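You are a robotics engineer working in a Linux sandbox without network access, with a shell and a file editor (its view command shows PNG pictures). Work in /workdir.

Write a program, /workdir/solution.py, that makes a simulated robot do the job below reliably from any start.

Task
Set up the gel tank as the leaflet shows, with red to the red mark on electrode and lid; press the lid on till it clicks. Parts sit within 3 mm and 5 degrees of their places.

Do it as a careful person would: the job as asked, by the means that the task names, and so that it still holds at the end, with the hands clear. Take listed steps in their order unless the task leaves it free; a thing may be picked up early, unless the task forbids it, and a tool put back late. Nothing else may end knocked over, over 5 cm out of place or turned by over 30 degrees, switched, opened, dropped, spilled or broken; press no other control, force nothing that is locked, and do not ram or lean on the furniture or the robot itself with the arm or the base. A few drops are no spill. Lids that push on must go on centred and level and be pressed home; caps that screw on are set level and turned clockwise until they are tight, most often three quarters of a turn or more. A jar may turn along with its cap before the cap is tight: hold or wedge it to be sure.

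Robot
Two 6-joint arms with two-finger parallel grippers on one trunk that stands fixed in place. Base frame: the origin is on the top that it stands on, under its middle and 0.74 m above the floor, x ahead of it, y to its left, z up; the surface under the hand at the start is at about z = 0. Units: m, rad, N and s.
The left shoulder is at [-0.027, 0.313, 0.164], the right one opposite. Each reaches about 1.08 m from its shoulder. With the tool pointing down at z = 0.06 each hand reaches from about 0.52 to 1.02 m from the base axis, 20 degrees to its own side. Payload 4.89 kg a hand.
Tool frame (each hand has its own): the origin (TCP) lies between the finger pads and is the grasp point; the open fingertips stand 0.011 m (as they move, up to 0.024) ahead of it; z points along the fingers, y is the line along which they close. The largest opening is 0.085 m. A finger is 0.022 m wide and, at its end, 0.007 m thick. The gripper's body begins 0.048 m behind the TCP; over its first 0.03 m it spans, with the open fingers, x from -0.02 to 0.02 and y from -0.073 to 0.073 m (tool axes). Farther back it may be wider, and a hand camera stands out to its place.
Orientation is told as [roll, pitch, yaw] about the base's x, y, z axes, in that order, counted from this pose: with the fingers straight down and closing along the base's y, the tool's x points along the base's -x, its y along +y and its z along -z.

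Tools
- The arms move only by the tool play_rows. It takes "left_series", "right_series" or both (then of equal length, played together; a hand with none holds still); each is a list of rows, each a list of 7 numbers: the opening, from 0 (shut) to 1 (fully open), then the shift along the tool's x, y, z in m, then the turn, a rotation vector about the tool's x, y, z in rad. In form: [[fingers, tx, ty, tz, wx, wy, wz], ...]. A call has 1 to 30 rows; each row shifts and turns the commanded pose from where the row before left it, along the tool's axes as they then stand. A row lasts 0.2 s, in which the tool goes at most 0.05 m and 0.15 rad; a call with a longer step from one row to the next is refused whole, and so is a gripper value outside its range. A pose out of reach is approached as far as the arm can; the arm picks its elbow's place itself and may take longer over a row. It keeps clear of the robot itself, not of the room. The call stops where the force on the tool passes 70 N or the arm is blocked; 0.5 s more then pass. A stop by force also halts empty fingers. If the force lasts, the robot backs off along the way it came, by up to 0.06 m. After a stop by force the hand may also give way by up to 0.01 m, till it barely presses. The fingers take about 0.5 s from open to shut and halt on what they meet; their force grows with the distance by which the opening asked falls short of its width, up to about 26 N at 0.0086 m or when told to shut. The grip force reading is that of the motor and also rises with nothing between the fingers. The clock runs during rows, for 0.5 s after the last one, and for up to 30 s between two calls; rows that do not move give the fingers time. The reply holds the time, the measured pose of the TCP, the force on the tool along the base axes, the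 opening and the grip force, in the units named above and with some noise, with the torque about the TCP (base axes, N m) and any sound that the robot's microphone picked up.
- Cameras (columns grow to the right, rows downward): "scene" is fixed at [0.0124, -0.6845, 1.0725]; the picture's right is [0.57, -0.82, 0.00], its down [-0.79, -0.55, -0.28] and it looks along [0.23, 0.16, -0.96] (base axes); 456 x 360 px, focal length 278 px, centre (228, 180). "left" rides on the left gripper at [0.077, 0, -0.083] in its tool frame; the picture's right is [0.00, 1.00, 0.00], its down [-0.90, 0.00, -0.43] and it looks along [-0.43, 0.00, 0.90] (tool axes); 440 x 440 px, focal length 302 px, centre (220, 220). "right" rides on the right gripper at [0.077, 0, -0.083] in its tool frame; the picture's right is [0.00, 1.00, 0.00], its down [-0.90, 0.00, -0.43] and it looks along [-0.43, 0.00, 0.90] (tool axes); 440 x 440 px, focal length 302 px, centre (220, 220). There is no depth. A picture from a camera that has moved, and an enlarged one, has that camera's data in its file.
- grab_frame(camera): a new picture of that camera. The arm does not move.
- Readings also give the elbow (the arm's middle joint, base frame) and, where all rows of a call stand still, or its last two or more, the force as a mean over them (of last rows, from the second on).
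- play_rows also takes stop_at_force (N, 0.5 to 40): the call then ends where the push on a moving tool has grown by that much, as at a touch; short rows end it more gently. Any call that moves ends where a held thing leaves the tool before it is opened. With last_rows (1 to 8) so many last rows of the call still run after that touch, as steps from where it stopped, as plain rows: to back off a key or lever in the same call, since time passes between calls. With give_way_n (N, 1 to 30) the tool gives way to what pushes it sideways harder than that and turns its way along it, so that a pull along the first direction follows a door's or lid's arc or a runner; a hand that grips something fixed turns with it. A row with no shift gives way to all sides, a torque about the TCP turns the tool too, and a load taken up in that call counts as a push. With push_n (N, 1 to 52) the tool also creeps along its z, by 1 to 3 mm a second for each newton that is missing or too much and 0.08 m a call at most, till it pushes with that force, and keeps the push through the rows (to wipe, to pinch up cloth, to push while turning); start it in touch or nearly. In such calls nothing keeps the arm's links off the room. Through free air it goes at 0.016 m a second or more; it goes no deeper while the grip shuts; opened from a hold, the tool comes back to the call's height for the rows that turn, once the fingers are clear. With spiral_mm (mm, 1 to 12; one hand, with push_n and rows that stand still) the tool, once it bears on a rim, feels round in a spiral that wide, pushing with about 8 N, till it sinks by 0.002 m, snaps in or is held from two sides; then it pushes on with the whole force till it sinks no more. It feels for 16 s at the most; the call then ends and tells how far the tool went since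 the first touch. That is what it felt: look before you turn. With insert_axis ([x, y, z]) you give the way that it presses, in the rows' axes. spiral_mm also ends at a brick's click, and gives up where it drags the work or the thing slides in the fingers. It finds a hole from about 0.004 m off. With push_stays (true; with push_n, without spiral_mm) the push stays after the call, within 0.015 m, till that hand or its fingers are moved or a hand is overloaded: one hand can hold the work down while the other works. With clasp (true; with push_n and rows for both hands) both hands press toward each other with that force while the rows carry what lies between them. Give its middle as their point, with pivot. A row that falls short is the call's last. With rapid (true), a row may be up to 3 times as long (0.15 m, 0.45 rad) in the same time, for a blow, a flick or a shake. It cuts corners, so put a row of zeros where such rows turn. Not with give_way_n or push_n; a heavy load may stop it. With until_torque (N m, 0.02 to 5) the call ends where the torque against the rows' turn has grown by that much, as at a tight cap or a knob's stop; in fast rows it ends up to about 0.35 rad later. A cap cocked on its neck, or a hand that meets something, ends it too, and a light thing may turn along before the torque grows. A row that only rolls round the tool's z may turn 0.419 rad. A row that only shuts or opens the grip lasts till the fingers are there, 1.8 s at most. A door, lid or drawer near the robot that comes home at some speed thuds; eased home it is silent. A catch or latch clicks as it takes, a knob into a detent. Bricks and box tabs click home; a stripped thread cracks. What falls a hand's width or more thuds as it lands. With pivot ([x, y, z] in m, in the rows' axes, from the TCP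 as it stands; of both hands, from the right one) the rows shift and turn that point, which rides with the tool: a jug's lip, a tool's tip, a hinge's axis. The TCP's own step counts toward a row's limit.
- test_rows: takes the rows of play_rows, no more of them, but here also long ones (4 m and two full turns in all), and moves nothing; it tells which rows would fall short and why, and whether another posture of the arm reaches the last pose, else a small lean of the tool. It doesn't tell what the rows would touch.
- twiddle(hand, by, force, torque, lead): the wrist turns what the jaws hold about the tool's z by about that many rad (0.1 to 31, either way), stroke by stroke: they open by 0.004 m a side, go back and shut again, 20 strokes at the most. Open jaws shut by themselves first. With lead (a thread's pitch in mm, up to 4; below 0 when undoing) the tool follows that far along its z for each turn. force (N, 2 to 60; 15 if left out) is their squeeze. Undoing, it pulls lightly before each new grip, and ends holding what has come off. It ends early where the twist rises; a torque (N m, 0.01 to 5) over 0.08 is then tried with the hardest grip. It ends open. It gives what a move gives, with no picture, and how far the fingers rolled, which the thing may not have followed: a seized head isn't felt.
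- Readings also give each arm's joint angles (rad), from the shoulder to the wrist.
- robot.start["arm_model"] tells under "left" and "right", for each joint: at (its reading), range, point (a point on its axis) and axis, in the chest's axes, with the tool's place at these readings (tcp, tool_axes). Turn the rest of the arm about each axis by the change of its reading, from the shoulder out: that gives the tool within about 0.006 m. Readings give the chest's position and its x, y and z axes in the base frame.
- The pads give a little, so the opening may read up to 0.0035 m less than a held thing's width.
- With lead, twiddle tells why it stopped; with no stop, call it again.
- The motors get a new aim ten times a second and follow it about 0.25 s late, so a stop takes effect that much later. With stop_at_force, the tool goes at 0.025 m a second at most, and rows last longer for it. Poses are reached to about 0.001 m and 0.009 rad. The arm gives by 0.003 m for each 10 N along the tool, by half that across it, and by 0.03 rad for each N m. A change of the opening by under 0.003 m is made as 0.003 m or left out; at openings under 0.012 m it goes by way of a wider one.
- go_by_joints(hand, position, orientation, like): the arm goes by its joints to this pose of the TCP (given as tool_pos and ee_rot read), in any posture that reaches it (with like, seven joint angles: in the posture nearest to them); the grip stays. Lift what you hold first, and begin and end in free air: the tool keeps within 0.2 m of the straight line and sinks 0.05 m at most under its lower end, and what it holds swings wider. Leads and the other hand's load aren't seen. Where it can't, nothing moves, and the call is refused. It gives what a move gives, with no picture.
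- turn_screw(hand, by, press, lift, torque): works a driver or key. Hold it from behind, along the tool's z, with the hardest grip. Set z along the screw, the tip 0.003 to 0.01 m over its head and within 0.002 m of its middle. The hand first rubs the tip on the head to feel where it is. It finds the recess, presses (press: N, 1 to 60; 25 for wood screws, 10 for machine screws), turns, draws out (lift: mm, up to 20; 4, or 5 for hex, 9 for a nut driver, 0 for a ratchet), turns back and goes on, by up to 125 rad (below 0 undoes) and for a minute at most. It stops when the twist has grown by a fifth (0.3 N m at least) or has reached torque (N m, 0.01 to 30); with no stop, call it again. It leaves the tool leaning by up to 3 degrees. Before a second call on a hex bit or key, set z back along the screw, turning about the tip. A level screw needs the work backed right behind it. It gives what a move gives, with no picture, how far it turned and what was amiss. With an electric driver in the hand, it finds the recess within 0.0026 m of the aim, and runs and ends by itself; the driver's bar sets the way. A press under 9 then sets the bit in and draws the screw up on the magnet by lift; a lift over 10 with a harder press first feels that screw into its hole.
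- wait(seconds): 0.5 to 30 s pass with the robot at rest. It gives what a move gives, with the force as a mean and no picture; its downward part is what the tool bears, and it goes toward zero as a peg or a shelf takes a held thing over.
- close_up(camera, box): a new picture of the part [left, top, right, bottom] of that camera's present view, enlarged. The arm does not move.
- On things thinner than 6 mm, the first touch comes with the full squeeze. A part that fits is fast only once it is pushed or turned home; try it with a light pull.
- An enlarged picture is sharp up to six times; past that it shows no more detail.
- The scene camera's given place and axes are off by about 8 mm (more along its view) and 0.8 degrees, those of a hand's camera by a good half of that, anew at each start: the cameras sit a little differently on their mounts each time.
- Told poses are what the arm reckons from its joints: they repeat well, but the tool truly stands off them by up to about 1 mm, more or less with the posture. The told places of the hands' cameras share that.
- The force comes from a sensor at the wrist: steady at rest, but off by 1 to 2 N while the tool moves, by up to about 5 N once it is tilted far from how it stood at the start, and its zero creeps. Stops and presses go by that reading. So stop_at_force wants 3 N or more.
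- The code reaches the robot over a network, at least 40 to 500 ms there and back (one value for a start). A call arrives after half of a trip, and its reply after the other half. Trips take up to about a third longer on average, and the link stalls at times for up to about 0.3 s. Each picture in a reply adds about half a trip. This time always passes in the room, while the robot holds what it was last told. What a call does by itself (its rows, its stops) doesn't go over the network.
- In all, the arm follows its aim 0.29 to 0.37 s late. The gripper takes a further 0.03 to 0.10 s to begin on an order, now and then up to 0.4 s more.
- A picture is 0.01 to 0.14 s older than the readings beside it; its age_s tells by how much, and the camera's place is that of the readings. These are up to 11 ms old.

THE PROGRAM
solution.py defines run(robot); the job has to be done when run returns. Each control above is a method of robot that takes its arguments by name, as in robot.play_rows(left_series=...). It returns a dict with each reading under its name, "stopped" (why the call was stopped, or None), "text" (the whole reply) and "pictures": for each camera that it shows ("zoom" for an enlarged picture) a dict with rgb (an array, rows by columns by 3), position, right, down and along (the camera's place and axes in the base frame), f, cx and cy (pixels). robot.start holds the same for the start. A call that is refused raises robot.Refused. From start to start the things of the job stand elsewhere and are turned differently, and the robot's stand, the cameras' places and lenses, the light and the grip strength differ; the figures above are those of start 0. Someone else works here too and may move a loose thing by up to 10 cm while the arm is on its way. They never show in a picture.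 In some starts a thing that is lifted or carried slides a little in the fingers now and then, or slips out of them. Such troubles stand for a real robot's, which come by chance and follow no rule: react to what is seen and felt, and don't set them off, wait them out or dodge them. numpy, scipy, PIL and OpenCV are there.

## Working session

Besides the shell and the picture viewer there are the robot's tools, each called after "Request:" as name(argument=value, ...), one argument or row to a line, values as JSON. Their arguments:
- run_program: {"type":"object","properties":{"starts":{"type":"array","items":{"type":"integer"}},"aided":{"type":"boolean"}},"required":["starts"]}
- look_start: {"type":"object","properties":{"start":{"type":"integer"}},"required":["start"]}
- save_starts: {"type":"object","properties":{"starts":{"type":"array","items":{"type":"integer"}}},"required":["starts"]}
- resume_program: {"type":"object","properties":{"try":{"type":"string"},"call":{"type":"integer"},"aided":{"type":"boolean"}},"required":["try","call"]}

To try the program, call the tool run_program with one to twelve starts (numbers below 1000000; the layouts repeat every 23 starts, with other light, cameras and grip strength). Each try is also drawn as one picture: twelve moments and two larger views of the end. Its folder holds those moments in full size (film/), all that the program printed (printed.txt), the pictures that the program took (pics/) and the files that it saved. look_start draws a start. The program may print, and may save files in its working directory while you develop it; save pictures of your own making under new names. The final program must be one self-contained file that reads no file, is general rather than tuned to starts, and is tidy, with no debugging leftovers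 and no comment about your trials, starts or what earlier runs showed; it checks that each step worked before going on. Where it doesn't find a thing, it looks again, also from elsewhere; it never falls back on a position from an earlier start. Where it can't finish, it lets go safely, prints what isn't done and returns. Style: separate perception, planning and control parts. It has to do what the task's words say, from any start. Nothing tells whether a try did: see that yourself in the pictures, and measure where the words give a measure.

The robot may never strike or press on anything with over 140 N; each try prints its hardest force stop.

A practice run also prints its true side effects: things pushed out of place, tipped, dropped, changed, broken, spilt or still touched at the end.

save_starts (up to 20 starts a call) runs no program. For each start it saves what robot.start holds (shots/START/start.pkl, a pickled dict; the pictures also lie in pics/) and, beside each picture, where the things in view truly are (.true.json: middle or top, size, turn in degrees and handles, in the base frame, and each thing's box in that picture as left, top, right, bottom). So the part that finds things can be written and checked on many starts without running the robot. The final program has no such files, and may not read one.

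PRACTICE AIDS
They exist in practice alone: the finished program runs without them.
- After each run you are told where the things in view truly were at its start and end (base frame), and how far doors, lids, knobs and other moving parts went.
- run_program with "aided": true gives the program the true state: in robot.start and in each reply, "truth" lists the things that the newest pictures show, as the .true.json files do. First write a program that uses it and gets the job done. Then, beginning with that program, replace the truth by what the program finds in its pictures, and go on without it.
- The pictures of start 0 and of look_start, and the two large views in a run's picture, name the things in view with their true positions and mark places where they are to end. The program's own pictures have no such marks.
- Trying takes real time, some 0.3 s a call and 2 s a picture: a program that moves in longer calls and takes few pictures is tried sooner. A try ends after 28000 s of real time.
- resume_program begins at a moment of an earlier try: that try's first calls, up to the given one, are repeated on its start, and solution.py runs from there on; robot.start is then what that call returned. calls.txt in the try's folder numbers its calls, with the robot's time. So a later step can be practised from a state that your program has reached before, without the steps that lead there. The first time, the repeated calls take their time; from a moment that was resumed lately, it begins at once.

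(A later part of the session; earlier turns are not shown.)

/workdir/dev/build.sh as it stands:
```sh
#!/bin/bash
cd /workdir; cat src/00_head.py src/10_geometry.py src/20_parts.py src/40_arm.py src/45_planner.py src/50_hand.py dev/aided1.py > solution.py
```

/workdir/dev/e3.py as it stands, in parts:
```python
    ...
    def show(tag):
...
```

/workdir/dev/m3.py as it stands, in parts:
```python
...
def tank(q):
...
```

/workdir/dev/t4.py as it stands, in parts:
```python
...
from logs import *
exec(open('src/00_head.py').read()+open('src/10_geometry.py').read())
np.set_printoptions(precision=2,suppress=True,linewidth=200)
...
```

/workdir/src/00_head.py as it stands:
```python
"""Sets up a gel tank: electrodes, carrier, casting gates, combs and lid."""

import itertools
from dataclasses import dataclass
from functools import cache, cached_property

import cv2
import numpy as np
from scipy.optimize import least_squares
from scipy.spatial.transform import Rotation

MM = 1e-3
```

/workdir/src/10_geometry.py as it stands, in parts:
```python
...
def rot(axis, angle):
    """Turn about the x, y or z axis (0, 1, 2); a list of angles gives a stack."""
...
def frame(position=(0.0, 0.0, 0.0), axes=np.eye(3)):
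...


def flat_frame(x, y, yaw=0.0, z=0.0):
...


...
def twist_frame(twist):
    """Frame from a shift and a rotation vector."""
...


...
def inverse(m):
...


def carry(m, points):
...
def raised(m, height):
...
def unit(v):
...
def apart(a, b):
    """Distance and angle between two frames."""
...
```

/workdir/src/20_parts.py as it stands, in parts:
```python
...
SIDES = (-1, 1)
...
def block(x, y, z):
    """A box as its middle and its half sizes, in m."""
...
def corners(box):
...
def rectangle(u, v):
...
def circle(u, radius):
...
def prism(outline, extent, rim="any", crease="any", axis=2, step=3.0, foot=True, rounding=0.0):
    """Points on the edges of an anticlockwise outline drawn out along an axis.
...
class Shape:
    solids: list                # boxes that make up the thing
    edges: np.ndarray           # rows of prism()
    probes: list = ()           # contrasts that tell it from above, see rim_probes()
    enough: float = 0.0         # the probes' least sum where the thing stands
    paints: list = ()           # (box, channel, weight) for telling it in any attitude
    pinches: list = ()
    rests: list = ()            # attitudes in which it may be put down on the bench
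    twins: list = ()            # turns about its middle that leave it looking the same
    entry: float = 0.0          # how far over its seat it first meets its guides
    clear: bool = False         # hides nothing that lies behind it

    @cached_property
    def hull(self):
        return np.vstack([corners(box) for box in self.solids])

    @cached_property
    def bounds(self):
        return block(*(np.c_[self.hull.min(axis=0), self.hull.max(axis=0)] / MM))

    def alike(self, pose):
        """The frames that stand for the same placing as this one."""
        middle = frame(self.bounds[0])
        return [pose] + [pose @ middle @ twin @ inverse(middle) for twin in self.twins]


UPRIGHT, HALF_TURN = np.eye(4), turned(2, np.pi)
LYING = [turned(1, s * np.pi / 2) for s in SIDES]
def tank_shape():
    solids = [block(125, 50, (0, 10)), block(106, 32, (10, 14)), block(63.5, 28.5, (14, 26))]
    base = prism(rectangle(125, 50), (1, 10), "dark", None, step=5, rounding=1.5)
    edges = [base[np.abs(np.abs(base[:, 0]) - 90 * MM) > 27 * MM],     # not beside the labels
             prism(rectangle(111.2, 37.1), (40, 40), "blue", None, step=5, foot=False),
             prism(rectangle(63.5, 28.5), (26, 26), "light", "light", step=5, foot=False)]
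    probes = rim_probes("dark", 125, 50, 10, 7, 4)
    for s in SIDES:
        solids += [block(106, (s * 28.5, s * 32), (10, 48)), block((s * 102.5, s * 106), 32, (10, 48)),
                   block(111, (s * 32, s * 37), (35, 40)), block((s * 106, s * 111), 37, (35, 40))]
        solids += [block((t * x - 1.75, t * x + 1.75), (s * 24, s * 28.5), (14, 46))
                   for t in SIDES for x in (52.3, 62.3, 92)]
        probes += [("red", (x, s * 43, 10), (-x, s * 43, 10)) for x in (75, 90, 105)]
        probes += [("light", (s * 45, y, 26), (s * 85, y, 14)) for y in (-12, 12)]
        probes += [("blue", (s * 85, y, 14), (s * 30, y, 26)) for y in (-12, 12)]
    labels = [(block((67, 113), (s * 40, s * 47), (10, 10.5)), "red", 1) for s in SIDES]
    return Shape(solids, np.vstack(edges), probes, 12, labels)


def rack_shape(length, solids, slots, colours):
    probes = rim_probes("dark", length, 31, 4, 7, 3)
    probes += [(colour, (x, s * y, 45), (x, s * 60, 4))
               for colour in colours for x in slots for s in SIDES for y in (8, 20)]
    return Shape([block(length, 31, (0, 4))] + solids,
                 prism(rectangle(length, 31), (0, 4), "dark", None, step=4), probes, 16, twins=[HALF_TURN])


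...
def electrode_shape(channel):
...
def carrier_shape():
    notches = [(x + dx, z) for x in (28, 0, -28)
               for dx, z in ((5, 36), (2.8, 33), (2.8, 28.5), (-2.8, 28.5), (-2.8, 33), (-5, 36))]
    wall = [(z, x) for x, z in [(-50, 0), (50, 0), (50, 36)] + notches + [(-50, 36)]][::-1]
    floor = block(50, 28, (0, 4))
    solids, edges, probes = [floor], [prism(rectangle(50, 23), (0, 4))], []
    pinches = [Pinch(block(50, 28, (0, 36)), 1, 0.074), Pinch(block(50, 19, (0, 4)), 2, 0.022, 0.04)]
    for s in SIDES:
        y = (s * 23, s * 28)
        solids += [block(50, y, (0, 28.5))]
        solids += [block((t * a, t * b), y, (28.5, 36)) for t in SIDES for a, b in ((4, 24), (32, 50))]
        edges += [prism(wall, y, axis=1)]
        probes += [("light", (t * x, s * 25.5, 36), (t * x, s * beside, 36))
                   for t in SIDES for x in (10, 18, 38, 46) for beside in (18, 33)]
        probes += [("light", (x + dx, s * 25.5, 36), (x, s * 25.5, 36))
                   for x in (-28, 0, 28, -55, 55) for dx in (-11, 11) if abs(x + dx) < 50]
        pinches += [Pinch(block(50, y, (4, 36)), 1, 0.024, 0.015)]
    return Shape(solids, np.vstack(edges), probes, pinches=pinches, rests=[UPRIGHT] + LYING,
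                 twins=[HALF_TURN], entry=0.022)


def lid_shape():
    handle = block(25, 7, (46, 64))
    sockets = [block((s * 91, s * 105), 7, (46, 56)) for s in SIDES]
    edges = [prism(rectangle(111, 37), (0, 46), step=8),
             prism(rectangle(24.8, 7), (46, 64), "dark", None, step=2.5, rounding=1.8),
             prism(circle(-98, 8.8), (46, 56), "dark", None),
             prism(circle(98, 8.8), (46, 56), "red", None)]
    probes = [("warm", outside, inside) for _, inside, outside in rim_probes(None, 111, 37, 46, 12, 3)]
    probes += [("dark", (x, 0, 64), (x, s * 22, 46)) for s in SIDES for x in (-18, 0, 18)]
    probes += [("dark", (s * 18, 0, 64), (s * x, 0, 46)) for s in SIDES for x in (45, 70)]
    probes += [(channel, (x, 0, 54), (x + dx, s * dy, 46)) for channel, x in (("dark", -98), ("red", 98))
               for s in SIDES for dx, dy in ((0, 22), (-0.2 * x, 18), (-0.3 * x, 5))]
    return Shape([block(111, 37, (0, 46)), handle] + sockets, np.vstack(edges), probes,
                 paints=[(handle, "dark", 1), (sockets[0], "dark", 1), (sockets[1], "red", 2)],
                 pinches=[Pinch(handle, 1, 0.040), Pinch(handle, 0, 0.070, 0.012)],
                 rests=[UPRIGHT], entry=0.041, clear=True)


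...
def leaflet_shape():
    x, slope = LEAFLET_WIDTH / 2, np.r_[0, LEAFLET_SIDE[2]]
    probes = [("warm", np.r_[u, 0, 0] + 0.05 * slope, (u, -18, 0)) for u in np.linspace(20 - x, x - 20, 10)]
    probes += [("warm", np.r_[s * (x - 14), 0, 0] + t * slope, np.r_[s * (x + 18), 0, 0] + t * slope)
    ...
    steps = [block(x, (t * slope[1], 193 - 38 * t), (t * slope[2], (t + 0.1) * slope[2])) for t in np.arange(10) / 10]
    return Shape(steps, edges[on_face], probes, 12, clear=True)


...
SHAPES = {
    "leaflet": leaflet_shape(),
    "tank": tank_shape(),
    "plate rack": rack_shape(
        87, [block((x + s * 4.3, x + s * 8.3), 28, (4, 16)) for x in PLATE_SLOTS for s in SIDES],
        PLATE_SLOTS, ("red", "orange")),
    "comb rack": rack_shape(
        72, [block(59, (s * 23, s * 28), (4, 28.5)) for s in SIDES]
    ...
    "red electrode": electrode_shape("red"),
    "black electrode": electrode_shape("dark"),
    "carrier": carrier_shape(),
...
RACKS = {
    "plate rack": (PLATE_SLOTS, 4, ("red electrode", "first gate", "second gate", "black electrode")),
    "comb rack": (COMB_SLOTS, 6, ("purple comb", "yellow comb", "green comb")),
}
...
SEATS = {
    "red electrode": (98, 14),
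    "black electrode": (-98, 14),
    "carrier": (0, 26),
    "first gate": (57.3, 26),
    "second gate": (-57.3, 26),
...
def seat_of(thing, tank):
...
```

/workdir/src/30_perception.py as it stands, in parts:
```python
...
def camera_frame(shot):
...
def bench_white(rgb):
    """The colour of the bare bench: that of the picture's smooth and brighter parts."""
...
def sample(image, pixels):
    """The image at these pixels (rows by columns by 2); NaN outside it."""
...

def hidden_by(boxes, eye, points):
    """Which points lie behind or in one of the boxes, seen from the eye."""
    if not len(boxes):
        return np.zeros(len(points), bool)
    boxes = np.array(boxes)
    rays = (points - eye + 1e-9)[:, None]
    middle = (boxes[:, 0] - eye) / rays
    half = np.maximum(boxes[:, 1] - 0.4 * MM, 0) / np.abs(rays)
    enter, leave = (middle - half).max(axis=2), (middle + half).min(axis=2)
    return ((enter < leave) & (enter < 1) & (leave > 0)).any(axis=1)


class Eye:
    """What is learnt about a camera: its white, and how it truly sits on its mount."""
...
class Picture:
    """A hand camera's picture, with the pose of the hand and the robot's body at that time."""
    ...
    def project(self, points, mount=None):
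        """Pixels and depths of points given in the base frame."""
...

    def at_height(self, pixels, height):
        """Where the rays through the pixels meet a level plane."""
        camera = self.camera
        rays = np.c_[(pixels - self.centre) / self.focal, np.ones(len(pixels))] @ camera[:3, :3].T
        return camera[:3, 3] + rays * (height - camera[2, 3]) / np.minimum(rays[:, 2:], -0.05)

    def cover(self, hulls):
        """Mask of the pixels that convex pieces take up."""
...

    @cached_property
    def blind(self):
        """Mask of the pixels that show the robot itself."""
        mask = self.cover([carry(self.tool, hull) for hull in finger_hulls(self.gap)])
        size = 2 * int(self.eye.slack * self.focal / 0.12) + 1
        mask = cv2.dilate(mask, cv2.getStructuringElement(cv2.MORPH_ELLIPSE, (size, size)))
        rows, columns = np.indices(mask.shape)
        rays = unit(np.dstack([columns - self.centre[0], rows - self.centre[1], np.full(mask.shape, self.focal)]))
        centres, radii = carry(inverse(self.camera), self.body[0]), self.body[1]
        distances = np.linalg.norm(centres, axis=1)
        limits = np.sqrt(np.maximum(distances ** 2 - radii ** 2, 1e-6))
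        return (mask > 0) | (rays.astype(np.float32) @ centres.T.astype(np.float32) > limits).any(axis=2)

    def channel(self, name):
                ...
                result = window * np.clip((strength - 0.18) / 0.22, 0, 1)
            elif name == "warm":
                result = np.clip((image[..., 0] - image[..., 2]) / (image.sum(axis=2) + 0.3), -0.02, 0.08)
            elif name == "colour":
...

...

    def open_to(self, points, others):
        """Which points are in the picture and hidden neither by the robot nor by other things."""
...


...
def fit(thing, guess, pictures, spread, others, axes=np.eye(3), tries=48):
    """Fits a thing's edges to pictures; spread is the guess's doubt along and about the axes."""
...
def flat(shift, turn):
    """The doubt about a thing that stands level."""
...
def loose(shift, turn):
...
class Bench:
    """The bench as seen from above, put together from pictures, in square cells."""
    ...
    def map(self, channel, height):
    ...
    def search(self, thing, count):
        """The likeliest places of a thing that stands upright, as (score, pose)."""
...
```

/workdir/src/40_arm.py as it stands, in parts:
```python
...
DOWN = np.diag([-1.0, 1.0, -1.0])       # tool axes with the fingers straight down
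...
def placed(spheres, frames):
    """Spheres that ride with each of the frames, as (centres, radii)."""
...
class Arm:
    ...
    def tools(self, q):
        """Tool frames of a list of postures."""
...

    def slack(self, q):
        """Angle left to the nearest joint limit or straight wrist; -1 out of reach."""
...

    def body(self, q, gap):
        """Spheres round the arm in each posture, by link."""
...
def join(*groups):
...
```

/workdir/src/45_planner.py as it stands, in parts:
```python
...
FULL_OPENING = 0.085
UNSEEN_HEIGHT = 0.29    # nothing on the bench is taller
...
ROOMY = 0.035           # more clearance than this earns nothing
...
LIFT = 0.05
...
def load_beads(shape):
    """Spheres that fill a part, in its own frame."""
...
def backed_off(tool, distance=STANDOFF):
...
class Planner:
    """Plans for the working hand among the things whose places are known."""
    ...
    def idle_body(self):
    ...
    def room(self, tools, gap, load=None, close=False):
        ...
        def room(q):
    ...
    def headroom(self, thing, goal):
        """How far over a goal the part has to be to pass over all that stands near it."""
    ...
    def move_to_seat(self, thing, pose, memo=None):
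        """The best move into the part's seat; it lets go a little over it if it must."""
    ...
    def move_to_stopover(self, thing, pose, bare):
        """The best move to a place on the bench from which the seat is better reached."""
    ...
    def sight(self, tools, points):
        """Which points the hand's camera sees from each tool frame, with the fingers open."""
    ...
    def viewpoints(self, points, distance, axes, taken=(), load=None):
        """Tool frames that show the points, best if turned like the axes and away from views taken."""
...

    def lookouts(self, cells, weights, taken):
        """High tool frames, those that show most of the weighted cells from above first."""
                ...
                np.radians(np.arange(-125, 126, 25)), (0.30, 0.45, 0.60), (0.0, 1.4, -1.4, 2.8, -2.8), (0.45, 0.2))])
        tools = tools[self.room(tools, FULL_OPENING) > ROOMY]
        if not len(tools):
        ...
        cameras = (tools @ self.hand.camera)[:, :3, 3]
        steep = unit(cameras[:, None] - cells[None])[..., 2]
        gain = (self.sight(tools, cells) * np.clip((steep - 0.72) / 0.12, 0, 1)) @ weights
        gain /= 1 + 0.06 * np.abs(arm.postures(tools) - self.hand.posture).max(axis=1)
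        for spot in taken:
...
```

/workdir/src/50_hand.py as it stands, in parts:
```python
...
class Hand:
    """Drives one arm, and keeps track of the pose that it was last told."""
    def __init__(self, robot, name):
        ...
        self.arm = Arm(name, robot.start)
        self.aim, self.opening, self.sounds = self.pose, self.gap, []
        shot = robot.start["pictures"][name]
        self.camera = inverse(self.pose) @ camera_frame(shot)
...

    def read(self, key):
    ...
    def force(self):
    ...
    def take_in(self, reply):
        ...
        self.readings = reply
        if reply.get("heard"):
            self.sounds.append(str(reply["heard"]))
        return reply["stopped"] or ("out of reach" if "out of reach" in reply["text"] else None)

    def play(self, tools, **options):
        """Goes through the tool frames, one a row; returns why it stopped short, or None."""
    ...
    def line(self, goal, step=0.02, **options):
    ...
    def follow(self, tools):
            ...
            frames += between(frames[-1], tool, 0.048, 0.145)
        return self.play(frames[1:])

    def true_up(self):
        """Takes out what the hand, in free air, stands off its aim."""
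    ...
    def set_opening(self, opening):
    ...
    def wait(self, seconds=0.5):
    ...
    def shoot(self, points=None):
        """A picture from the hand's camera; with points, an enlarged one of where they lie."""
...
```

View /workdir/runs/011_start3/film.png

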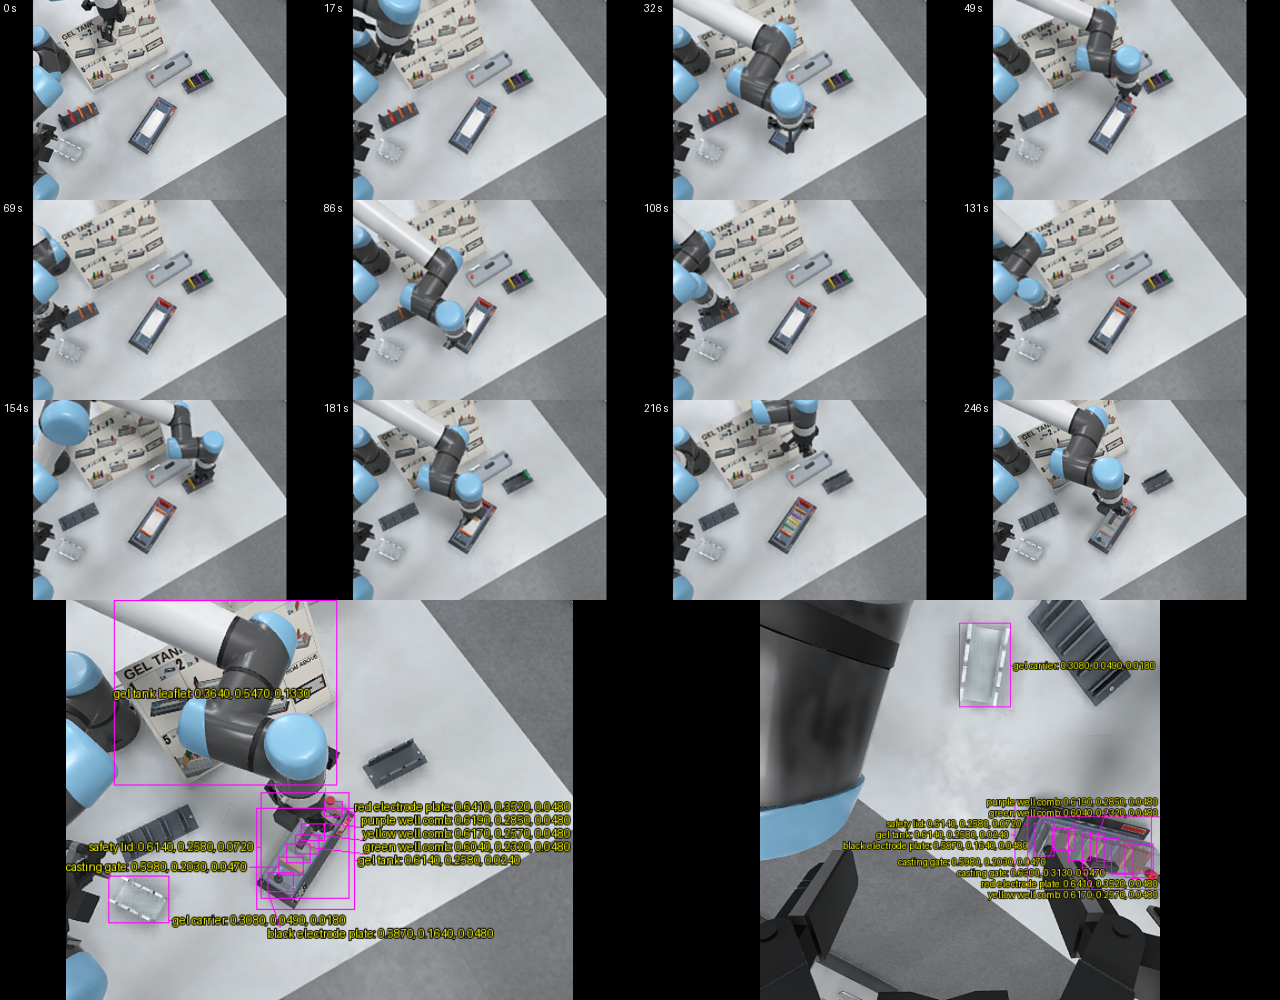

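```bash
cd /workdir && python3 - <<'E'
import re
def sub(path, old, new, count=1):
    s=open(path).read()
    assert s.count(old)>=1, (path, old)
    open(path,'w').write(s.replace(old,new,count))
P='src/20_parts.py'
sub(P,'''    enough: float = 0.0         # the probes' least sum where the thing stands
''','''    enough: float = 0.0         # the probes' least sum where the thing stands
    sure: float = 0.55          # least share of its edges that pictures must bear out
''')
sub(P,'''    labels = [(block((67, 113), (s * 40, s * 47), (10, 10.5)), "red", 1) for s in SIDES]
    return Shape(solids, np.vstack(edges), probes, 12, labels)''','''    labels = [(block((67, 113), (s * 40, s * 47), (10, 10.5)), "red", 1) for s in SIDES]
    return Shape(solids, np.vstack(edges), probes, 12, paints=labels + [(block(125, 50, (0, 10)), "black", 1)])''')
sub(P,'''    return Shape([block(length, 31, (0, 4))] + solids,
                 prism(rectangle(length, 31), (0, 4), "dark", None, step=4), probes, 16, twins=[HALF_TURN])''','''    solids = [block(length, 31, (0, 4))] + solids
    return Shape(solids, prism(rectangle(length, 31), (0, 4), "dark", None, step=4), probes, 17,
                 paints=[(box, "black", 1) for box in solids], twins=[HALF_TURN])''')
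sub(P,'''    return Shape(solids, np.vstack(edges), probes, pinches=pinches, rests=[UPRIGHT] + LYING,''','''    return Shape(solids, np.vstack(edges), probes, 30, pinches=pinches, rests=[UPRIGHT] + LYING,''')
sub(P,'''    return Shape([block(111, 37, (0, 46)), handle] + sockets, np.vstack(edges), probes,
                 paints=[(handle, "dark", 1), (sockets[0], "dark", 1), (sockets[1], "red", 2)],''','''    return Shape([block(111, 37, (0, 46)), handle] + sockets, np.vstack(edges), probes, 20, 0.45,
                 paints=[(handle, "black", 1), (sockets[0], "black", 1), (sockets[1], "red", 2)],''')
sub(P,'probes, 12, clear=True)','probes, 12, 0.35, clear=True)')
sub(P,'electrode_shape("dark")','electrode_shape("black")')

P='src/00_head.py'
sub(P,'import least_squares','import least_squares, linear_sum_assignment')

P='src/30_perception.py'
sub(P,'''def hidden_by(boxes, eye, points):
    """Which points lie behind or in one of the boxes, seen from the eye."""
    if not len(boxes):
        return np.zeros(len(points), bool)
    boxes = np.array(boxes)
    rays = (points - eye + 1e-9)[:, None]
    middle = (boxes[:, 0] - eye) / rays
    half = np.maximum(boxes[:, 1] - 0.4 * MM, 0) / np.abs(rays)
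    enter, leave = (middle - half).max(axis=2), (middle + half).min(axis=2)
    return ((enter < leave) & (enter < 1) & (leave > 0)).any(axis=1)
''','''def first_hit(boxes, eye, rays):
    """After how many of its lengths each ray from the eye enters one of the boxes."""
    boxes, rays = np.array(boxes), rays[:, None] + 1e-9
    middle = (boxes[:, 0] - eye) / rays
    half = np.maximum(boxes[:, 1] - 0.4 * MM, 0) / np.abs(rays)
    enter, leave = (middle - half).max(axis=2), (middle + half).min(axis=2)
    return np.where((enter < leave) & (leave > 0), enter, np.inf).min(axis=1)


def hidden_by(boxes, eye, points):
    return first_hit(boxes, eye, points - eye) < 1
''')
sub(P,'''    def at_height(self, pixels, height):
        """Where the rays through the pixels meet a level plane."""
        camera = self.camera
        rays = np.c_[(pixels - self.centre) / self.focal, np.ones(len(pixels))] @ camera[:3, :3].T
        return camera[:3, 3] + rays * (height - camera[2, 3]) / np.minimum(rays[:, 2:], -0.05)

''','''    @cached_property
    def rays(self):
        """The way that each pixel looks, in the camera's frame and 1 m long along its axis."""
        pixels = np.dstack(np.indices(self.rgb.shape[:2])[::-1])
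        return np.dstack([(pixels - self.centre) / self.focal, np.ones(self.rgb.shape[:2])]).astype(np.float32)

''')
sub(P,'''        rows, columns = np.indices(mask.shape)
        rays = unit(np.dstack([columns - self.centre[0], rows - self.centre[1], np.full(mask.shape, self.focal)]))
        centres''','''        centres''')
sub(P,'(rays.astype(np.float32) @ centres.T.astype(np.float32) > limits)','(unit(self.rays) @ centres.T.astype(np.float32) > limits)')
sub(P,'''            elif name == "warm":
''','''            elif name == "black":
                result = np.clip((0.5 - image.max(axis=2)) / 0.15, 0, 1)
            elif name == "warm":
''')
sub(P,'''    def open_to(self, points, others):''','''    def depths(self, things):
        """How far along the view the nearest of the things lies at each pixel, 9 m at most."""
        depths = np.full(self.rgb.shape[:2], 9.0, np.float32)
        for thing, pose in things.items():
            shape, camera = SHAPES[thing], inverse(pose) @ self.camera
            if not shape.clear:
                mask = self.cover([carry(pose, shape.hull)]) > 0
                hits = first_hit(shape.solids, camera[:3, 3], self.rays[mask] @ camera[:3, :3].T)
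                depths[mask] = np.minimum(depths[mask], hits)
        return depths

    def open_to(self, points, others):''')

P='src/40_arm.py'
sub(P,'''    def slack(self, q):''','''    @staticmethod
    def drawn_up(q):
        """The posture with the arm drawn up over its shoulder, without swinging it round."""
        lift, elbow = (-0.45, 1.6) if q[1] + q[2] > 0 else (-0.7, 0.35)
        return np.r_[q[0], lift, elbow, q[3] + lift + elbow - q[1] - q[2], q[4:]]

    def slack(self, q):''')

P='src/45_planner.py'
sub(P,'''    def lookouts(self, cells, weights, taken):''','''    def overview(self, tools, cells):
        """How well, from 0 to 1, each tool frame's camera shows the cells from above."""
        cameras = (np.reshape(tools, (-1, 4, 4)) @ self.hand.camera)[:, :3, 3]
        steep = unit(cameras[:, None] - cells[None])[..., 2]
        return self.sight(tools, cells) * np.clip((steep - 0.72) / 0.12, 0, 1)

    def lookouts(self, cells, weights, taken):''')
sub(P,'''        steep = unit(cameras[:, None] - cells[None])[..., 2]
        gain = (self.sight(tools, cells) * np.clip((steep - 0.72) / 0.12, 0, 1)) @ weights
''','''        gain = self.overview(tools, cells) @ weights
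''')
sub(P,'''        tools = tools[self.room(tools, FULL_OPENING) > ROOMY]''','''        tools = tools[self.room(tools, FULL_OPENING, None if load is None else placed(load, tools)) > ROOMY]''')
sub(P,'def lookouts(self, cells, weights, taken):','def lookouts(self, cells, weights, taken, load=None):')

P='src/50_hand.py'
sub(P,'''        return self.play(frames[1:])
''','''        return self.play(frames[1:] + frames[-1:])
''')
sub(P,'''        if reply.get("heard"):
            self.sounds.append(str(reply["heard"]))
''','''        self.sounds += str(reply.get("heard") or "")
''')
sub(P,'self.aim, self.opening, self.sounds = self.pose, self.gap, []','self.aim, self.opening, self.sounds = self.pose, self.gap, ""')
E
cat > src/35_scene.py <<'E'


@cache
def paint_spots(shape, channel):
    """Spots on a thing's faces of one colour, each with its normal times its weighted area."""
    rows = []
    for (middle, half), colour, weight in shape.paints:
        for axis, side in itertools.product(range(3), SIDES if colour == channel else ()):
            ticks = [np.linspace(-1, 1, 2 * int(np.ceil(h / 0.0035)) + 1)[1::2] for h in half]
            ticks[axis] = [side]
            spots = middle + half * np.array(list(itertools.product(*ticks)))
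            area = 4 * weight * half.prod() / half[axis] / len(spots)
            rows.append(np.c_[spots, np.tile(side * area * np.eye(3)[axis], (len(spots), 1))])
    return np.vstack(rows)


class Colours:
    """Where pictures show a thing's colours, leaving out what other things account for."""

    def __init__(self, thing, pictures, others, channels=None):
        self.shape, self.views = SHAPES[thing], []
        for picture in pictures:
            depths = picture.depths(others)
            for channel in channels or dict.fromkeys(colour for _, colour, _ in self.shape.paints):
                hulls = [carry(pose, corners(box + [[0], [1.5 * MM]])) for other, pose in others.items()
                         for box, colour, _ in SHAPES[other].paints if colour == channel]
                hulls += [carry(pose, SHAPES[other].hull) for other, pose in others.items() if other == "leaflet"]
                image = np.where(picture.cover(hulls), np.nan, picture.channel(channel))
                self.views.append((picture, depths, channel, image))

    def cover(self, poses):
        """For each pose, the painted area that shows its colour, and all of it that is in view."""
        found = due = 0.0
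        for picture, depths, channel, image in self.views:
            spots = paint_spots(self.shape, channel)
            points = poses[:, None, :3, 3] + spots[:, :3] @ poses[:, :3, :3].transpose(0, 2, 1)
            areas = (spots[:, 3:] @ poses[:, :3, :3].transpose(0, 2, 1) * unit(picture.camera[:3, 3] - points)).sum(-1)
            pixels, depth = picture.project(points)
            values = sample(image, pixels)
            areas = np.where(np.isfinite(values) & (depth < sample(depths, pixels)), areas.clip(0), 0)
            found, due = found + (areas * np.nan_to_num(values)).sum(axis=1), due + areas.sum(axis=1)
        return found, due

    def score(self, poses):
        found, due = self.cover(poses)
        lowest = (poses[:, 2, 3:] + poses[:, 2, :3] @ self.shape.hull.T).min(axis=1)
        return found - 0.5 * due + 0.1 * np.minimum(lowest + MM, 0)

    def clumps(self, middle, radius, count):
        """The points near the middle at which most pictures show a patch of the colours."""
        ticks = np.arange(-radius, radius, 0.006)
        grid = np.stack(np.meshgrid(middle[0] + ticks, middle[1] + ticks, np.arange(0.004, 0.1, 0.008)), axis=-1)
        grid, heat = grid.reshape(len(ticks), -1, 3), 0.0
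        for picture, _, _, image in self.views:
            size, image = picture.focal / picture.project(middle)[1], np.nan_to_num(image)
            patches = cv2.GaussianBlur(image, (0, 0), 0.010 * size) - cv2.GaussianBlur(image, (0, 0), 0.035 * size)
            heat = heat + np.sqrt(np.nan_to_num(sample(patches, picture.project(grid)[0])).clip(0))
        grid, heat, found = grid.reshape(-1, 3), heat.ravel(), []
        while len(found) < count and heat.max() > 0.3:
            found.append(grid[heat.argmax()])
            heat[np.linalg.norm((grid - found[-1])[:, :2], axis=1) < 0.035] = 0
        return found

    def poses_at(self, point, count, random):
        """Poses about a point that cover the colours best, found by trial and betterment."""
        middle = frame(self.shape.bounds[0])

        def scattered(poses, shift, turns):
            moves = np.tile(np.eye(4), (len(poses), 1, 1))
            moves[:, :3, :3] = Rotation.from_rotvec(turns).as_matrix()
            moves[:, :3, 3] = random.normal(0, shift, (len(poses), 3))
            return poses @ middle @ moves @ inverse(middle)

        poses = scattered(np.tile(frame(point) @ inverse(middle), (1200, 1, 1)), 0.005,
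                          Rotation.random(1200, random).as_rotvec())
        poses = poses[np.argsort(-self.score(poses))[:16]]
        for size in np.geomspace(1, 0.08, 16):
            trials = np.repeat(poses, 24, axis=0)
            trials = scattered(trials, 0.005 * size, random.normal(0, 0.25 * size, (len(trials), 3)))
            trials = np.concatenate([poses[:, None], trials.reshape(len(poses), -1, 4, 4)], axis=1)
            scores = self.score(trials.reshape(-1, 4, 4)).reshape(len(poses), -1)
            poses = trials[np.arange(len(poses)), scores.argmax(axis=1)]
        return list(poses[np.argsort(-scores.max(axis=1))[:count]])


def lying_flat(shape, pose, level):
    """The pose laid square on the bench if it is nearly so, else None."""
    axis = np.abs(pose[2, :3]).argmax()
    up = pose[:3, axis] * np.sign(pose[2, axis])
    middle = frame(carry(pose, shape.bounds[0]))
    pose = middle @ twist_frame(np.r_[0, 0, 0, np.cross(up, (0, 0, 1))]) @ inverse(middle) @ pose
    height = carry(pose, shape.hull)[:, 2].min() - level
    return raised(pose, -height) if up[2] > np.cos(0.1) and abs(height) < 0.004 else None


class Scene:
    """What is known of the bench: where each thing is, and which parts sit in their seats."""

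    def __init__(self):
        self.eye, self.places, self.seated = Eye(), {}, []

    def besides(self, thing):
        return {other: pose for other, pose in self.places.items() if other != thing}

    def note(self, thing, pose):
        """Keeps a thing's place; what sits in the tank goes along with it."""
        for part in self.seated if thing == "tank" else ():
            self.places[part] = pose @ inverse(self.places[thing]) @ self.places[part]
        self.places[thing] = pose

    def accept(self, thing, sighting):
        sure = sighting.support > SHAPES[thing].sure and sighting.count >= 15
        if sure:
            self.note(thing, sighting.pose)
        return sure

    def confirm(self, thing, pictures, spread):
        """Measures a thing anew about its known place; False if it does not show there."""
        return self.accept(thing, fit(thing, self.places[thing], pictures, spread, self.besides(thing)))

    def red_end_first(self, thing, pose, pictures):
        """The tank's or the lid's pose with x toward its red mark; None if that does not show."""
        poses = np.array([pose, pose @ HALF_TURN])
        others = {other: place for other, place in self.besides(thing).items() if other not in self.seated}
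        found, due = Colours(thing, pictures, others, ["red"]).cover(poses)
        shares = found / (due + 3e-5)
        return poses[shares.argmax()] if shares.max() > 0.15 + 2 * shares.min() else None

    def calibrate(self, pictures):
        """Learns how the camera sits, and which way round the tank stands."""
        sighting = calibrate(self.eye, self.places["tank"], pictures, {})
        pose = self.red_end_first("tank", sighting.pose, pictures)
        if pose is None or sighting.support < 0.65:
            return False
        self.places["tank"], self.eye.slack = pose, MM
        return True

    def upright_guesses(self, thing, pictures, middle, radius):
        """Likely places of a thing that stands upright, and the size of the cells that they lie in."""
        cell = np.clip(np.linalg.norm(SHAPES[thing].bounds[1, :2]) / 34, 0.003, 0.008)
        others = {other: pose for other, pose in self.besides(thing).items()
                  if thing != "tank" or other not in self.seated}
        return Bench(pictures, middle, radius, cell, others).search(thing, 4), cell

    def find(self, thing, pictures, middle, radius):
        """Looks for a thing that stands upright on the bench."""
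        shape, best, merit = SHAPES[thing], None, 0.0
        guesses, cell = self.upright_guesses(thing, pictures, middle, radius)
        for score, pose in guesses:
            if score >= shape.enough:
                sighting = fit(thing, pose, pictures, flat(1.3 * cell, 0.04), self.besides(thing))
                if score * sighting.support > merit:
                    best, merit = sighting, score * sighting.support
        if best and thing in ("tank", "lid") and self.eye.slack <= MM:
            best.pose = self.red_end_first(thing, best.pose, pictures)
        return bool(best) and best.pose is not None and self.accept(thing, best)

    def fill_rack(self, rack, pictures):
        """Tells which part stands in which of a rack's slots."""
        slots, height, parts = RACKS[rack]
        poses = [self.places[rack] @ frame((x * MM, 0.0, height * MM)) for x in slots]
        supports = np.array([[fit(part, pose, pictures, flat(0.7 * MM, 0.01), {rack: self.places[rack]}).support
                              for pose in poses] for part in parts])
        rows, columns = linear_sum_assignment(supports, maximize=True)
        self.places.update({parts[row]: poses[column] for row, column in zip(rows, columns)})
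        return supports[rows, columns].min() > 0.4

    def hunt(self, thing, pictures, middle, radius):
        """Looks for a part that may lie in any attitude, anywhere about the middle."""
        shape, others, random = SHAPES[thing], self.besides(thing), np.random.default_rng(0)
        guesses = [self.places[thing], seat_of(thing, self.places["tank"])]
        if shape.probes:
            guesses += [pose for _, pose in self.upright_guesses(thing, pictures, middle, radius)[0]]
        else:
            colours = Colours(thing, pictures, others)
            guesses += [pose for point in colours.clumps(middle, radius, 4)
                        for pose in colours.poses_at(point, 4, random)]
        sightings = [fit(thing, pose, pictures, loose(0.004, 0.08), others) for pose in guesses]
        return self.accept(thing, max(sightings, key=lambda s: (s.support - 0.4) * s.count))

    def settle(self, thing, pictures):
        """Measures a part that may lie askew, from several sides."""
        if not self.confirm(thing, pictures, loose(0.002, 0.04)):
            return False
        pose = lying_flat(SHAPES[thing], self.places[thing], self.places["tank"][2, 3])
        if pose is not None:
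            self.accept(thing, fit(thing, pose, pictures, flat(MM, 0.02), self.besides(thing)))
        return True

    def in_hand(self, thing, pinch, guess, pictures):
        """Measures a held part, which may have slid or swung between the pads."""
        closing = guess[:3, pinch.axis]
        level = unit(np.cross(closing, (0, 0, 1)))
        axes, others = np.c_[level, closing, np.cross(level, closing)], self.besides(thing)
        near, far = (fit(thing, guess, pictures, spread, others, axes) for spread in (
            (0.001, 0.0008, 0.005, 0.006, 0.02, 0.006), (0.006, 0.0008, 0.009, 0.01, 0.12, 0.01)))
        return far if far.support > near.support + 0.1 else near

    def sits(self, thing):
        """Whether the part's known place is its seat."""
        shape = SHAPES[thing]
        middle, seat = frame(shape.bounds[0]), seat_of(thing, self.places["tank"])
        misses = [apart(self.places[thing] @ middle, pose @ middle) for pose in shape.alike(seat)]
        return any(distance < 0.003 and angle < 0.06 for distance, angle in misses)

    def bare(self, pictures, middle):
        """A test for points at which the pictures show nothing but the bench."""
        bench = Bench(pictures, middle, 0.6, 0.005, {})
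        empty = (np.abs(bench.map("light", 0.0)) < 0.3) & (bench.map("warm", 0.0) < 0.025)

        def test(points):
            return sample(empty.astype(np.float32), ((points[:, :2] - bench.grid[0, 0]) / bench.cell)[None, :, ::-1]) > 0.9
        return test
E
cat > src/60_job.py <<'E'


class Setback(Exception):
    """A step did not go as planned; it can be tried again."""


class Stuck(Exception):
    """The job cannot go on."""


@dataclass
class Hold:
    """A part between the fingers."""
    thing: str
    pinch: Pinch
    part: np.ndarray        # the part in the tool's frame
    origin: np.ndarray      # where it was taken from

    @property
    def load(self):
        spheres = load_beads(SHAPES[self.thing])
        return np.c_[carry(self.part, spheres[:, :3]), spheres[:, 3]]


def disc(middle, radius):
    """Points on and round a spot on the bench."""
    return (middle[0], middle[1], 0.02) + np.array([(0, 0, 0)] + [(x, y, 0) for x, y in circle(0, radius)])


class Job:
    """Looks over the bench and puts the parts into the tank with the nearer hand."""

    ATTEMPTS = 7
    TOUCH = 10.0            # N, for setting a part down
    PRESS = 55.0            # N, the most that the lid is pressed with
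    NUDGES = ((0, 0), (0, 0), (1.3, 0), (-1.3, 0), (0, 1.3), (0, -1.3))   # mm, from try to try

    def __init__(self, robot):
        camera = camera_frame(robot.start["pictures"]["scene"])
        self.focus = camera[:3, 3] - camera[:3, 2] * camera[2, 3] / camera[2, 2]
        names = ("left", "right") if self.focus[1] > 0 else ("right", "left")
        self.hand, self.idle = (Hand(robot, name) for name in names)
        self.scene, self.hold, self.clicked = Scene(), None, False
        self.places = self.scene.places
        self.planner = Planner(self.hand, self.idle, self.places)

    # -- moving and looking --

    @property
    def load(self):
        return self.hold and self.hold.load

    def guard(self, stopped):
        """Passes on why a call stopped, unless the held part has been lost."""
        if self.hold and self.hand.gap < 0.0012:
            thing, spot = self.hold.thing, self.hand.pose[:3, 3]
            far = np.linalg.norm((spot - self.hold.origin[:3, 3])[:2]) > 0.05
            self.places[thing] = flat_frame(*spot[:2]) if far else self.hold.origin
            self.hold = None
            raise Setback(f"the {thing} slipped out of the fingers")
        return stopped

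    def travel(self, goal):
        """Brings the hand to a tool frame through free air; False if it can't."""
        for _ in range(2):
            path = self.planner.path(goal, self.load)
            if path is None:
                return False
            if not self.guard(self.hand.follow(path)):
                return True
            self.guard(self.hand.wait())
        return False

    def picture(self, points=None):
        hand = self.hand
        links = hand.arm.body(hand.posture, hand.gap)
        centres, radii = join(links["foot"], links["upper"], self.planner.idle_body())
        return Picture(hand.shoot(points), self.scene.eye, hand.pose, hand.gap, (centres[0], radii))

    def look(self, points, distance, taken=(), axes=None):
        """A list with a picture of the points, from another side than those taken."""
        if not self.hold:
            self.hand.opening = FULL_OPENING
        axes = self.hand.pose[:3, :3] if axes is None else axes
        spots = [picture.camera[:3, 3] for picture in taken]
        for tool in self.planner.viewpoints(points, distance, axes, spots, self.load):
            if self.travel(tool):
                return [self.picture(points)]
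        return []

    def look_round(self, points, distance, count):
        pictures = []
        for _ in range(count):
            pictures += self.look(points, distance, pictures)
        return pictures

    def outline(self, thing, margin=0.0):
        """Corners of a box round a thing at its known place."""
        return carry(self.places[thing], corners(SHAPES[thing].bounds + [[0], [margin]]))

    def roam(self, middle, reach, count):
        """Pictures from high up, each from where most of the bench that is still unseen shows."""
        ticks = np.arange(-0.75, 0.76, 0.05)
        cells = middle + np.array(list(itertools.product(ticks, ticks, [0.02])))
        weights = np.exp(-(np.linalg.norm(cells - middle, axis=1) / reach) ** 4)
        cells, weights, taken = cells[weights > 0.02], weights[weights > 0.02], []
        for _ in range(count):
            if any(self.travel(tool) for tool in self.planner.lookouts(cells, weights, taken, self.load)):
                picture = self.picture()
                weights = weights * (1 - 0.85 * self.planner.overview(self.hand.pose, cells)[0])
                taken.append(picture.camera[:3, 3])
                yield picture

    # -- getting to know the bench --

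    def get_ready(self):
        """Lifts both hands over all that stands on the bench, and draws the idle arm in."""
        for hand in (self.hand, self.idle):
            hand.opening = FULL_OPENING
            hand.follow([raised(hand.aim, max(UNSEEN_HEIGHT + 0.09 - hand.aim[2, 3], 0))])
        arm, posture = self.idle.arm, self.idle.posture
        self.idle.follow(arm.tools(np.linspace(posture, arm.drawn_up(posture), 12)[1:]))

    def survey(self):
        """Finds all things of the job."""
        scene, pictures, lookouts = self.scene, [], self.roam(self.focus, 0.5, 14)

        def look_out():
            picture = next(lookouts, None)
            if picture is None:
                raise Stuck("not all things of the job were found")
            scene.eye.whites.append(bench_white(picture.rgb))
            pictures.append(picture)

        def seek(thing, radius, check):
            while not (scene.find(thing, pictures, self.focus, radius) and check(thing, pictures)):
                self.places.pop(thing, None)
                look_out()

        for _ in range(3):
            look_out()
        seek("leaflet", 0.45, lambda *_: True)
        seek("tank", 0.65, self.calibrate)
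        scene.confirm("leaflet", pictures, flat(0.004, 0.02))
        for thing in ("plate rack", "comb rack", "lid", "carrier"):
            seek(thing, 0.7, self.check_closely)

    def calibrate(self, thing, pictures):
        """Looks at the tank from all sides, near and far, to learn how the camera sits."""
        points, views = self.outline(thing, 0.01), []
        outward = self.places[thing][:3, 3] - self.hand.arm.shoulder
        for turn, pitch, distance in ((-1.9, 0.3, 0.33), (-1.7, 0.0, 0.2), (0.0, 0.2, 0.25),
                                      (1.7, 0.0, 0.2), (1.9, 0.3, 0.33)):
            axes = rot(2, np.arctan2(outward[1], outward[0]) + turn) @ rot(1, pitch) @ DOWN
            views += self.look(points, distance, axes=axes)
        pictures += views
        return len(views) > 2 and self.scene.calibrate(views)

    def check_closely(self, thing, pictures):
        """Makes sure of a thing from near by; of a rack, also of what stands in it."""
        views = []
        for _ in range(3):
            views += self.look(self.outline(thing, 0.04), 0.3, views)
            if self.scene.find(thing, views, self.places[thing][:3, 3], 0.15) and (
                    thing not in RACKS or self.scene.fill_rack(thing, views)):
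                return True
        pictures += views
        return False

    def search_for(self, thing):
        """Looks about a thing's last known place, and then farther off, till it is found."""
        scene, middle = self.scene, self.places[thing][:3, 3] * (1, 1, 0)

        def found(radius):
            if SHAPES[thing].probes and scene.find(thing, pictures, middle, radius):
                return self.check_closely(thing, [])
            return (thing != "tank" and scene.hunt(thing, pictures, middle, radius)
                    and scene.settle(thing, self.look_round(self.outline(thing, 0.01), 0.22, 3)))

        pictures = self.look(disc(middle, 0.12), 0.34)
        for radius, distance in ((0.12, 0.34), (0.12, 0.3), (0.2, 0.44), (0.2, 0.44)):
            pictures += self.look(disc(middle, radius), distance, pictures)
            if pictures and found(radius + 0.1):
                return
        for picture in self.roam(middle, 0.4, 6):
            pictures.append(picture)
            if found(0.5):
                return
        raise Stuck(f"the {thing} was not found again")

    # -- handling a part --

    def plan(self, thing):
        """How to bring a part to its seat, or else to a place from which it can be."""
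        pose = self.places[thing]
        move = self.planner.move_to_seat(thing, pose)
        if move:
            return move, True
        pictures = list(self.roam(pose[:3, 3] * (1, 1, 0), 0.3, 2))
        move = self.planner.move_to_stopover(thing, pose, self.scene.bare(pictures, pose[:3, 3]))
        if not move:
            raise Setback(f"the {thing} can't be reached")
        return move, False

    def take(self, thing, move):
        """Checks a part's place from close by, grips it and lifts it."""
        hand, planned = self.hand, self.places[thing]
        hand.opening = move.pinch.opening
        if not self.travel(backed_off(planned @ move.grasp)):
            self.planner.barred.append(planned @ move.grasp)
            raise Setback(f"the way to the {thing} is not free")
        if not self.scene.confirm(thing, [self.picture(self.outline(thing, 0.005))], flat(0.002, 0.03)):
            raise Setback(f"the {thing} is not where it was")
        tool = self.places[thing] @ move.grasp
        hand.line(backed_off(tool))
        stopped = hand.line(tool, 0.005, stop_at_force=7) or hand.true_up()
        if stopped and apart(hand.pose, tool)[0] > 0.003:
            self.planner.barred.append(tool)
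            self.step_back()
            raise Setback(f"the hand did not get down to the {thing}")
        hand.set_opening(move.pinch.width + 0.004)
        hand.set_opening(0.0)
        if abs(hand.gap - move.pinch.width) > 0.002:
            self.let_go(move.pinch)
            raise Setback(f"the fingers missed the {thing}")
        self.hold = Hold(thing, move.pinch, inverse(move.grasp), self.places.pop(thing))
        if self.guard(hand.line(raised(hand.aim, LIFT), 0.012)):
            self.planner.barred.append(tool)
            raise Setback(f"the {thing} did not come free")

    def step_back(self):
        """Draws the hand back along its fingers."""
        goal = backed_off(self.hand.aim)
        for _ in range(2):
            if not self.hand.line(goal, 0.012):
                break

    def let_go(self, pinch):
        hand = self.hand
        hand.line(hand.pose)
        hand.set_opening(pinch.opening)
        self.hold = None
        self.step_back()

    def hover(self, goal):
        """Carries the held part to over a goal, and measures how it now sits in the fingers."""
        hand, hold = self.hand, self.hold
        if not self.travel(raised(goal @ inverse(hold.part), self.planner.headroom(hold.thing, goal))):
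            self.planner.barred.append(goal @ inverse(hold.part))
            raise Setback(f"the {hold.thing} can't be brought over its place")
        guess = hand.pose @ hold.part
        pictures = [self.picture()]
        if SHAPES[hold.thing].bounds[1].max() < 0.04:
            pictures.append(self.picture(carry(guess, SHAPES[hold.thing].hull)))
        sighting = self.scene.in_hand(hold.thing, hold.pinch, guess, pictures)
        self.guard(hand.wait())
        if sighting.support < 0.45:
            raise Setback(f"the {hold.thing} does not sit in the fingers as it should")
        hold.part = inverse(pictures[0].tool) @ sighting.pose
        return pictures[0]

    def lower(self, goal):
        """Lowers the held part onto a goal till it touches; gives how far over it that is."""
        hand, hold = self.hand, self.hold
        tool = goal @ inverse(hold.part)
        self.guard(hand.line(raised(tool, hand.aim[2, 3] - tool[2, 3])) or hand.true_up())
        self.guard(hand.line(raised(tool, -0.010), 0.004, stop_at_force=self.TOUCH))
        return hand.pose[2, 3] - tool[2, 3]

    def over_tank(self, seat):
        """Hovers over a seat, given in the tank's frame, and measures the tank; gives the seat."""
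        for _ in range(3):
            picture = self.hover(self.places["tank"] @ seat)
            others = {**self.scene.besides("tank"), self.hold.thing: picture.tool @ self.hold.part}
            if self.scene.accept("tank", fit("tank", self.places["tank"], [picture], flat(0.003, 0.015), others)):
                return self.places["tank"] @ seat
            self.search_for("tank")
        raise Setback("the tank does not show under the hand")

    def insert(self, move):
        """Sets the held part into its seat; lifts it and tries again where it catches."""
        hand, hold = self.hand, self.hold
        seat = inverse(self.places["tank"]) @ move.goal
        for x, y in self.NUDGES:
            goal = self.over_tank(seat)
            above, hand.sounds = hand.aim, ""
            height = self.lower(frame(self.places["tank"][:3, :3] @ (x, y, 0) * MM) @ goal)
            if "snap" in hand.sounds or -0.008 < height < (0.008 if hold.thing == "lid" else 0.005):
                if hold.thing == "lid":
                    self.press()
                self.places[hold.thing] = raised(goal, seat_of(hold.thing, UPRIGHT)[2, 3] - (seat @ UPRIGHT)[2, 3]) \
                    if goal[2, 2] > 0 else goal
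                self.let_go(hold.pinch)
                return
            self.guard(hand.line(raised(hand.aim, above[2, 3] - hand.aim[2, 3]), 0.012))
        raise Setback(f"the {hold.thing} does not go into its seat")

    def press(self):
        """Presses down on the lid, a little harder each time, till it clicks."""
        hand = self.hand
        for _ in range(30):
            if "snap" in hand.sounds or hand.force[2] > self.PRESS or hand.line(raised(hand.aim, -0.0015)):
                break
        self.clicked = "snap" in hand.sounds

    def set_down(self, goal):
        """Puts the held part down outside the tank."""
        hold = self.hold
        self.hover(goal)
        if self.lower(goal) < -0.008:
            self.guard(self.hand.line(raised(self.hand.aim, LIFT), 0.012))
            raise Setback(f"nothing bears the {hold.thing} there")
        self.places[hold.thing] = goal
        self.let_go(hold.pinch)

    def put_back(self):
        """Brings a part that is still held back to where it came from."""
        hold = self.hold
        if hold:
            try:
                self.travel(raised(hold.origin @ inverse(hold.part), LIFT))
                self.guard(self.hand.line(raised(self.hand.aim, -self.hand.aim[2, 3]), 0.004, stop_at_force=self.TOUCH))
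            except Setback:
                return
            self.places[hold.thing] = self.hand.pose @ hold.part
            self.let_go(hold.pinch)

    def install(self, thing):
        """Brings one part into its seat, and sees that it sits there."""
        scene = self.scene
        for _ in range(self.ATTEMPTS):
            try:
                move, direct = self.plan(thing)
                self.take(thing, move)
                if direct:
                    self.insert(move)
                else:
                    self.set_down(move.goal)
                if thing == "lid" and direct:
                    scene.seated.append(thing)
                    return
                picture = self.picture(self.outline(thing, 0.01))
                if not scene.confirm(thing, [picture], (0.0008, 0.0008, 0.003, 0.02, 0.02, 0.02)):
                    raise Setback(f"the {thing} is not where it was put")
            except Setback as setback:
                print(f"Looking again: {setback}.")
                self.put_back()
                self.search_for(thing)
            if scene.sits(thing):
                scene.seated.append(thing)
                return
        raise Stuck(f"the {thing} could not be put in")

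    def inspect(self):
        """Looks the tank over from two sides; parts that do not sit right count as loose again."""
        scene = self.scene
        pictures = self.look_round(self.outline("tank"), 0.26, 2)
        if not scene.confirm("tank", pictures, flat(0.003, 0.015)):
            self.search_for("tank")
            pictures = self.look_round(self.outline("tank"), 0.26, 2)
        for thing in list(scene.seated):
            if not (scene.confirm(thing, pictures, loose(0.0015, 0.02)) and scene.sits(thing)):
                scene.seated.remove(thing)

    def do(self):
        self.get_ready()
        self.survey()
        for _ in range(3):
            for thing in list(SEATS)[:-1]:
                if thing not in self.scene.seated:
                    self.install(thing)
            self.inspect()
            if len(self.scene.seated) == len(SEATS) - 1:
                self.install("lid")
                return

    def withdraw(self):
        self.put_back()
        self.look(self.outline("tank"), 0.3)


def run(robot):
    job = Job(robot)
    try:
        job.do()
    except (Stuck, Setback, robot.Refused) as reason:
        print(f"Stopped: {reason}.")
    job.withdraw()
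    print("Seated:", job.scene.seated, job.clicked)
E
```

```text
(no output)
```

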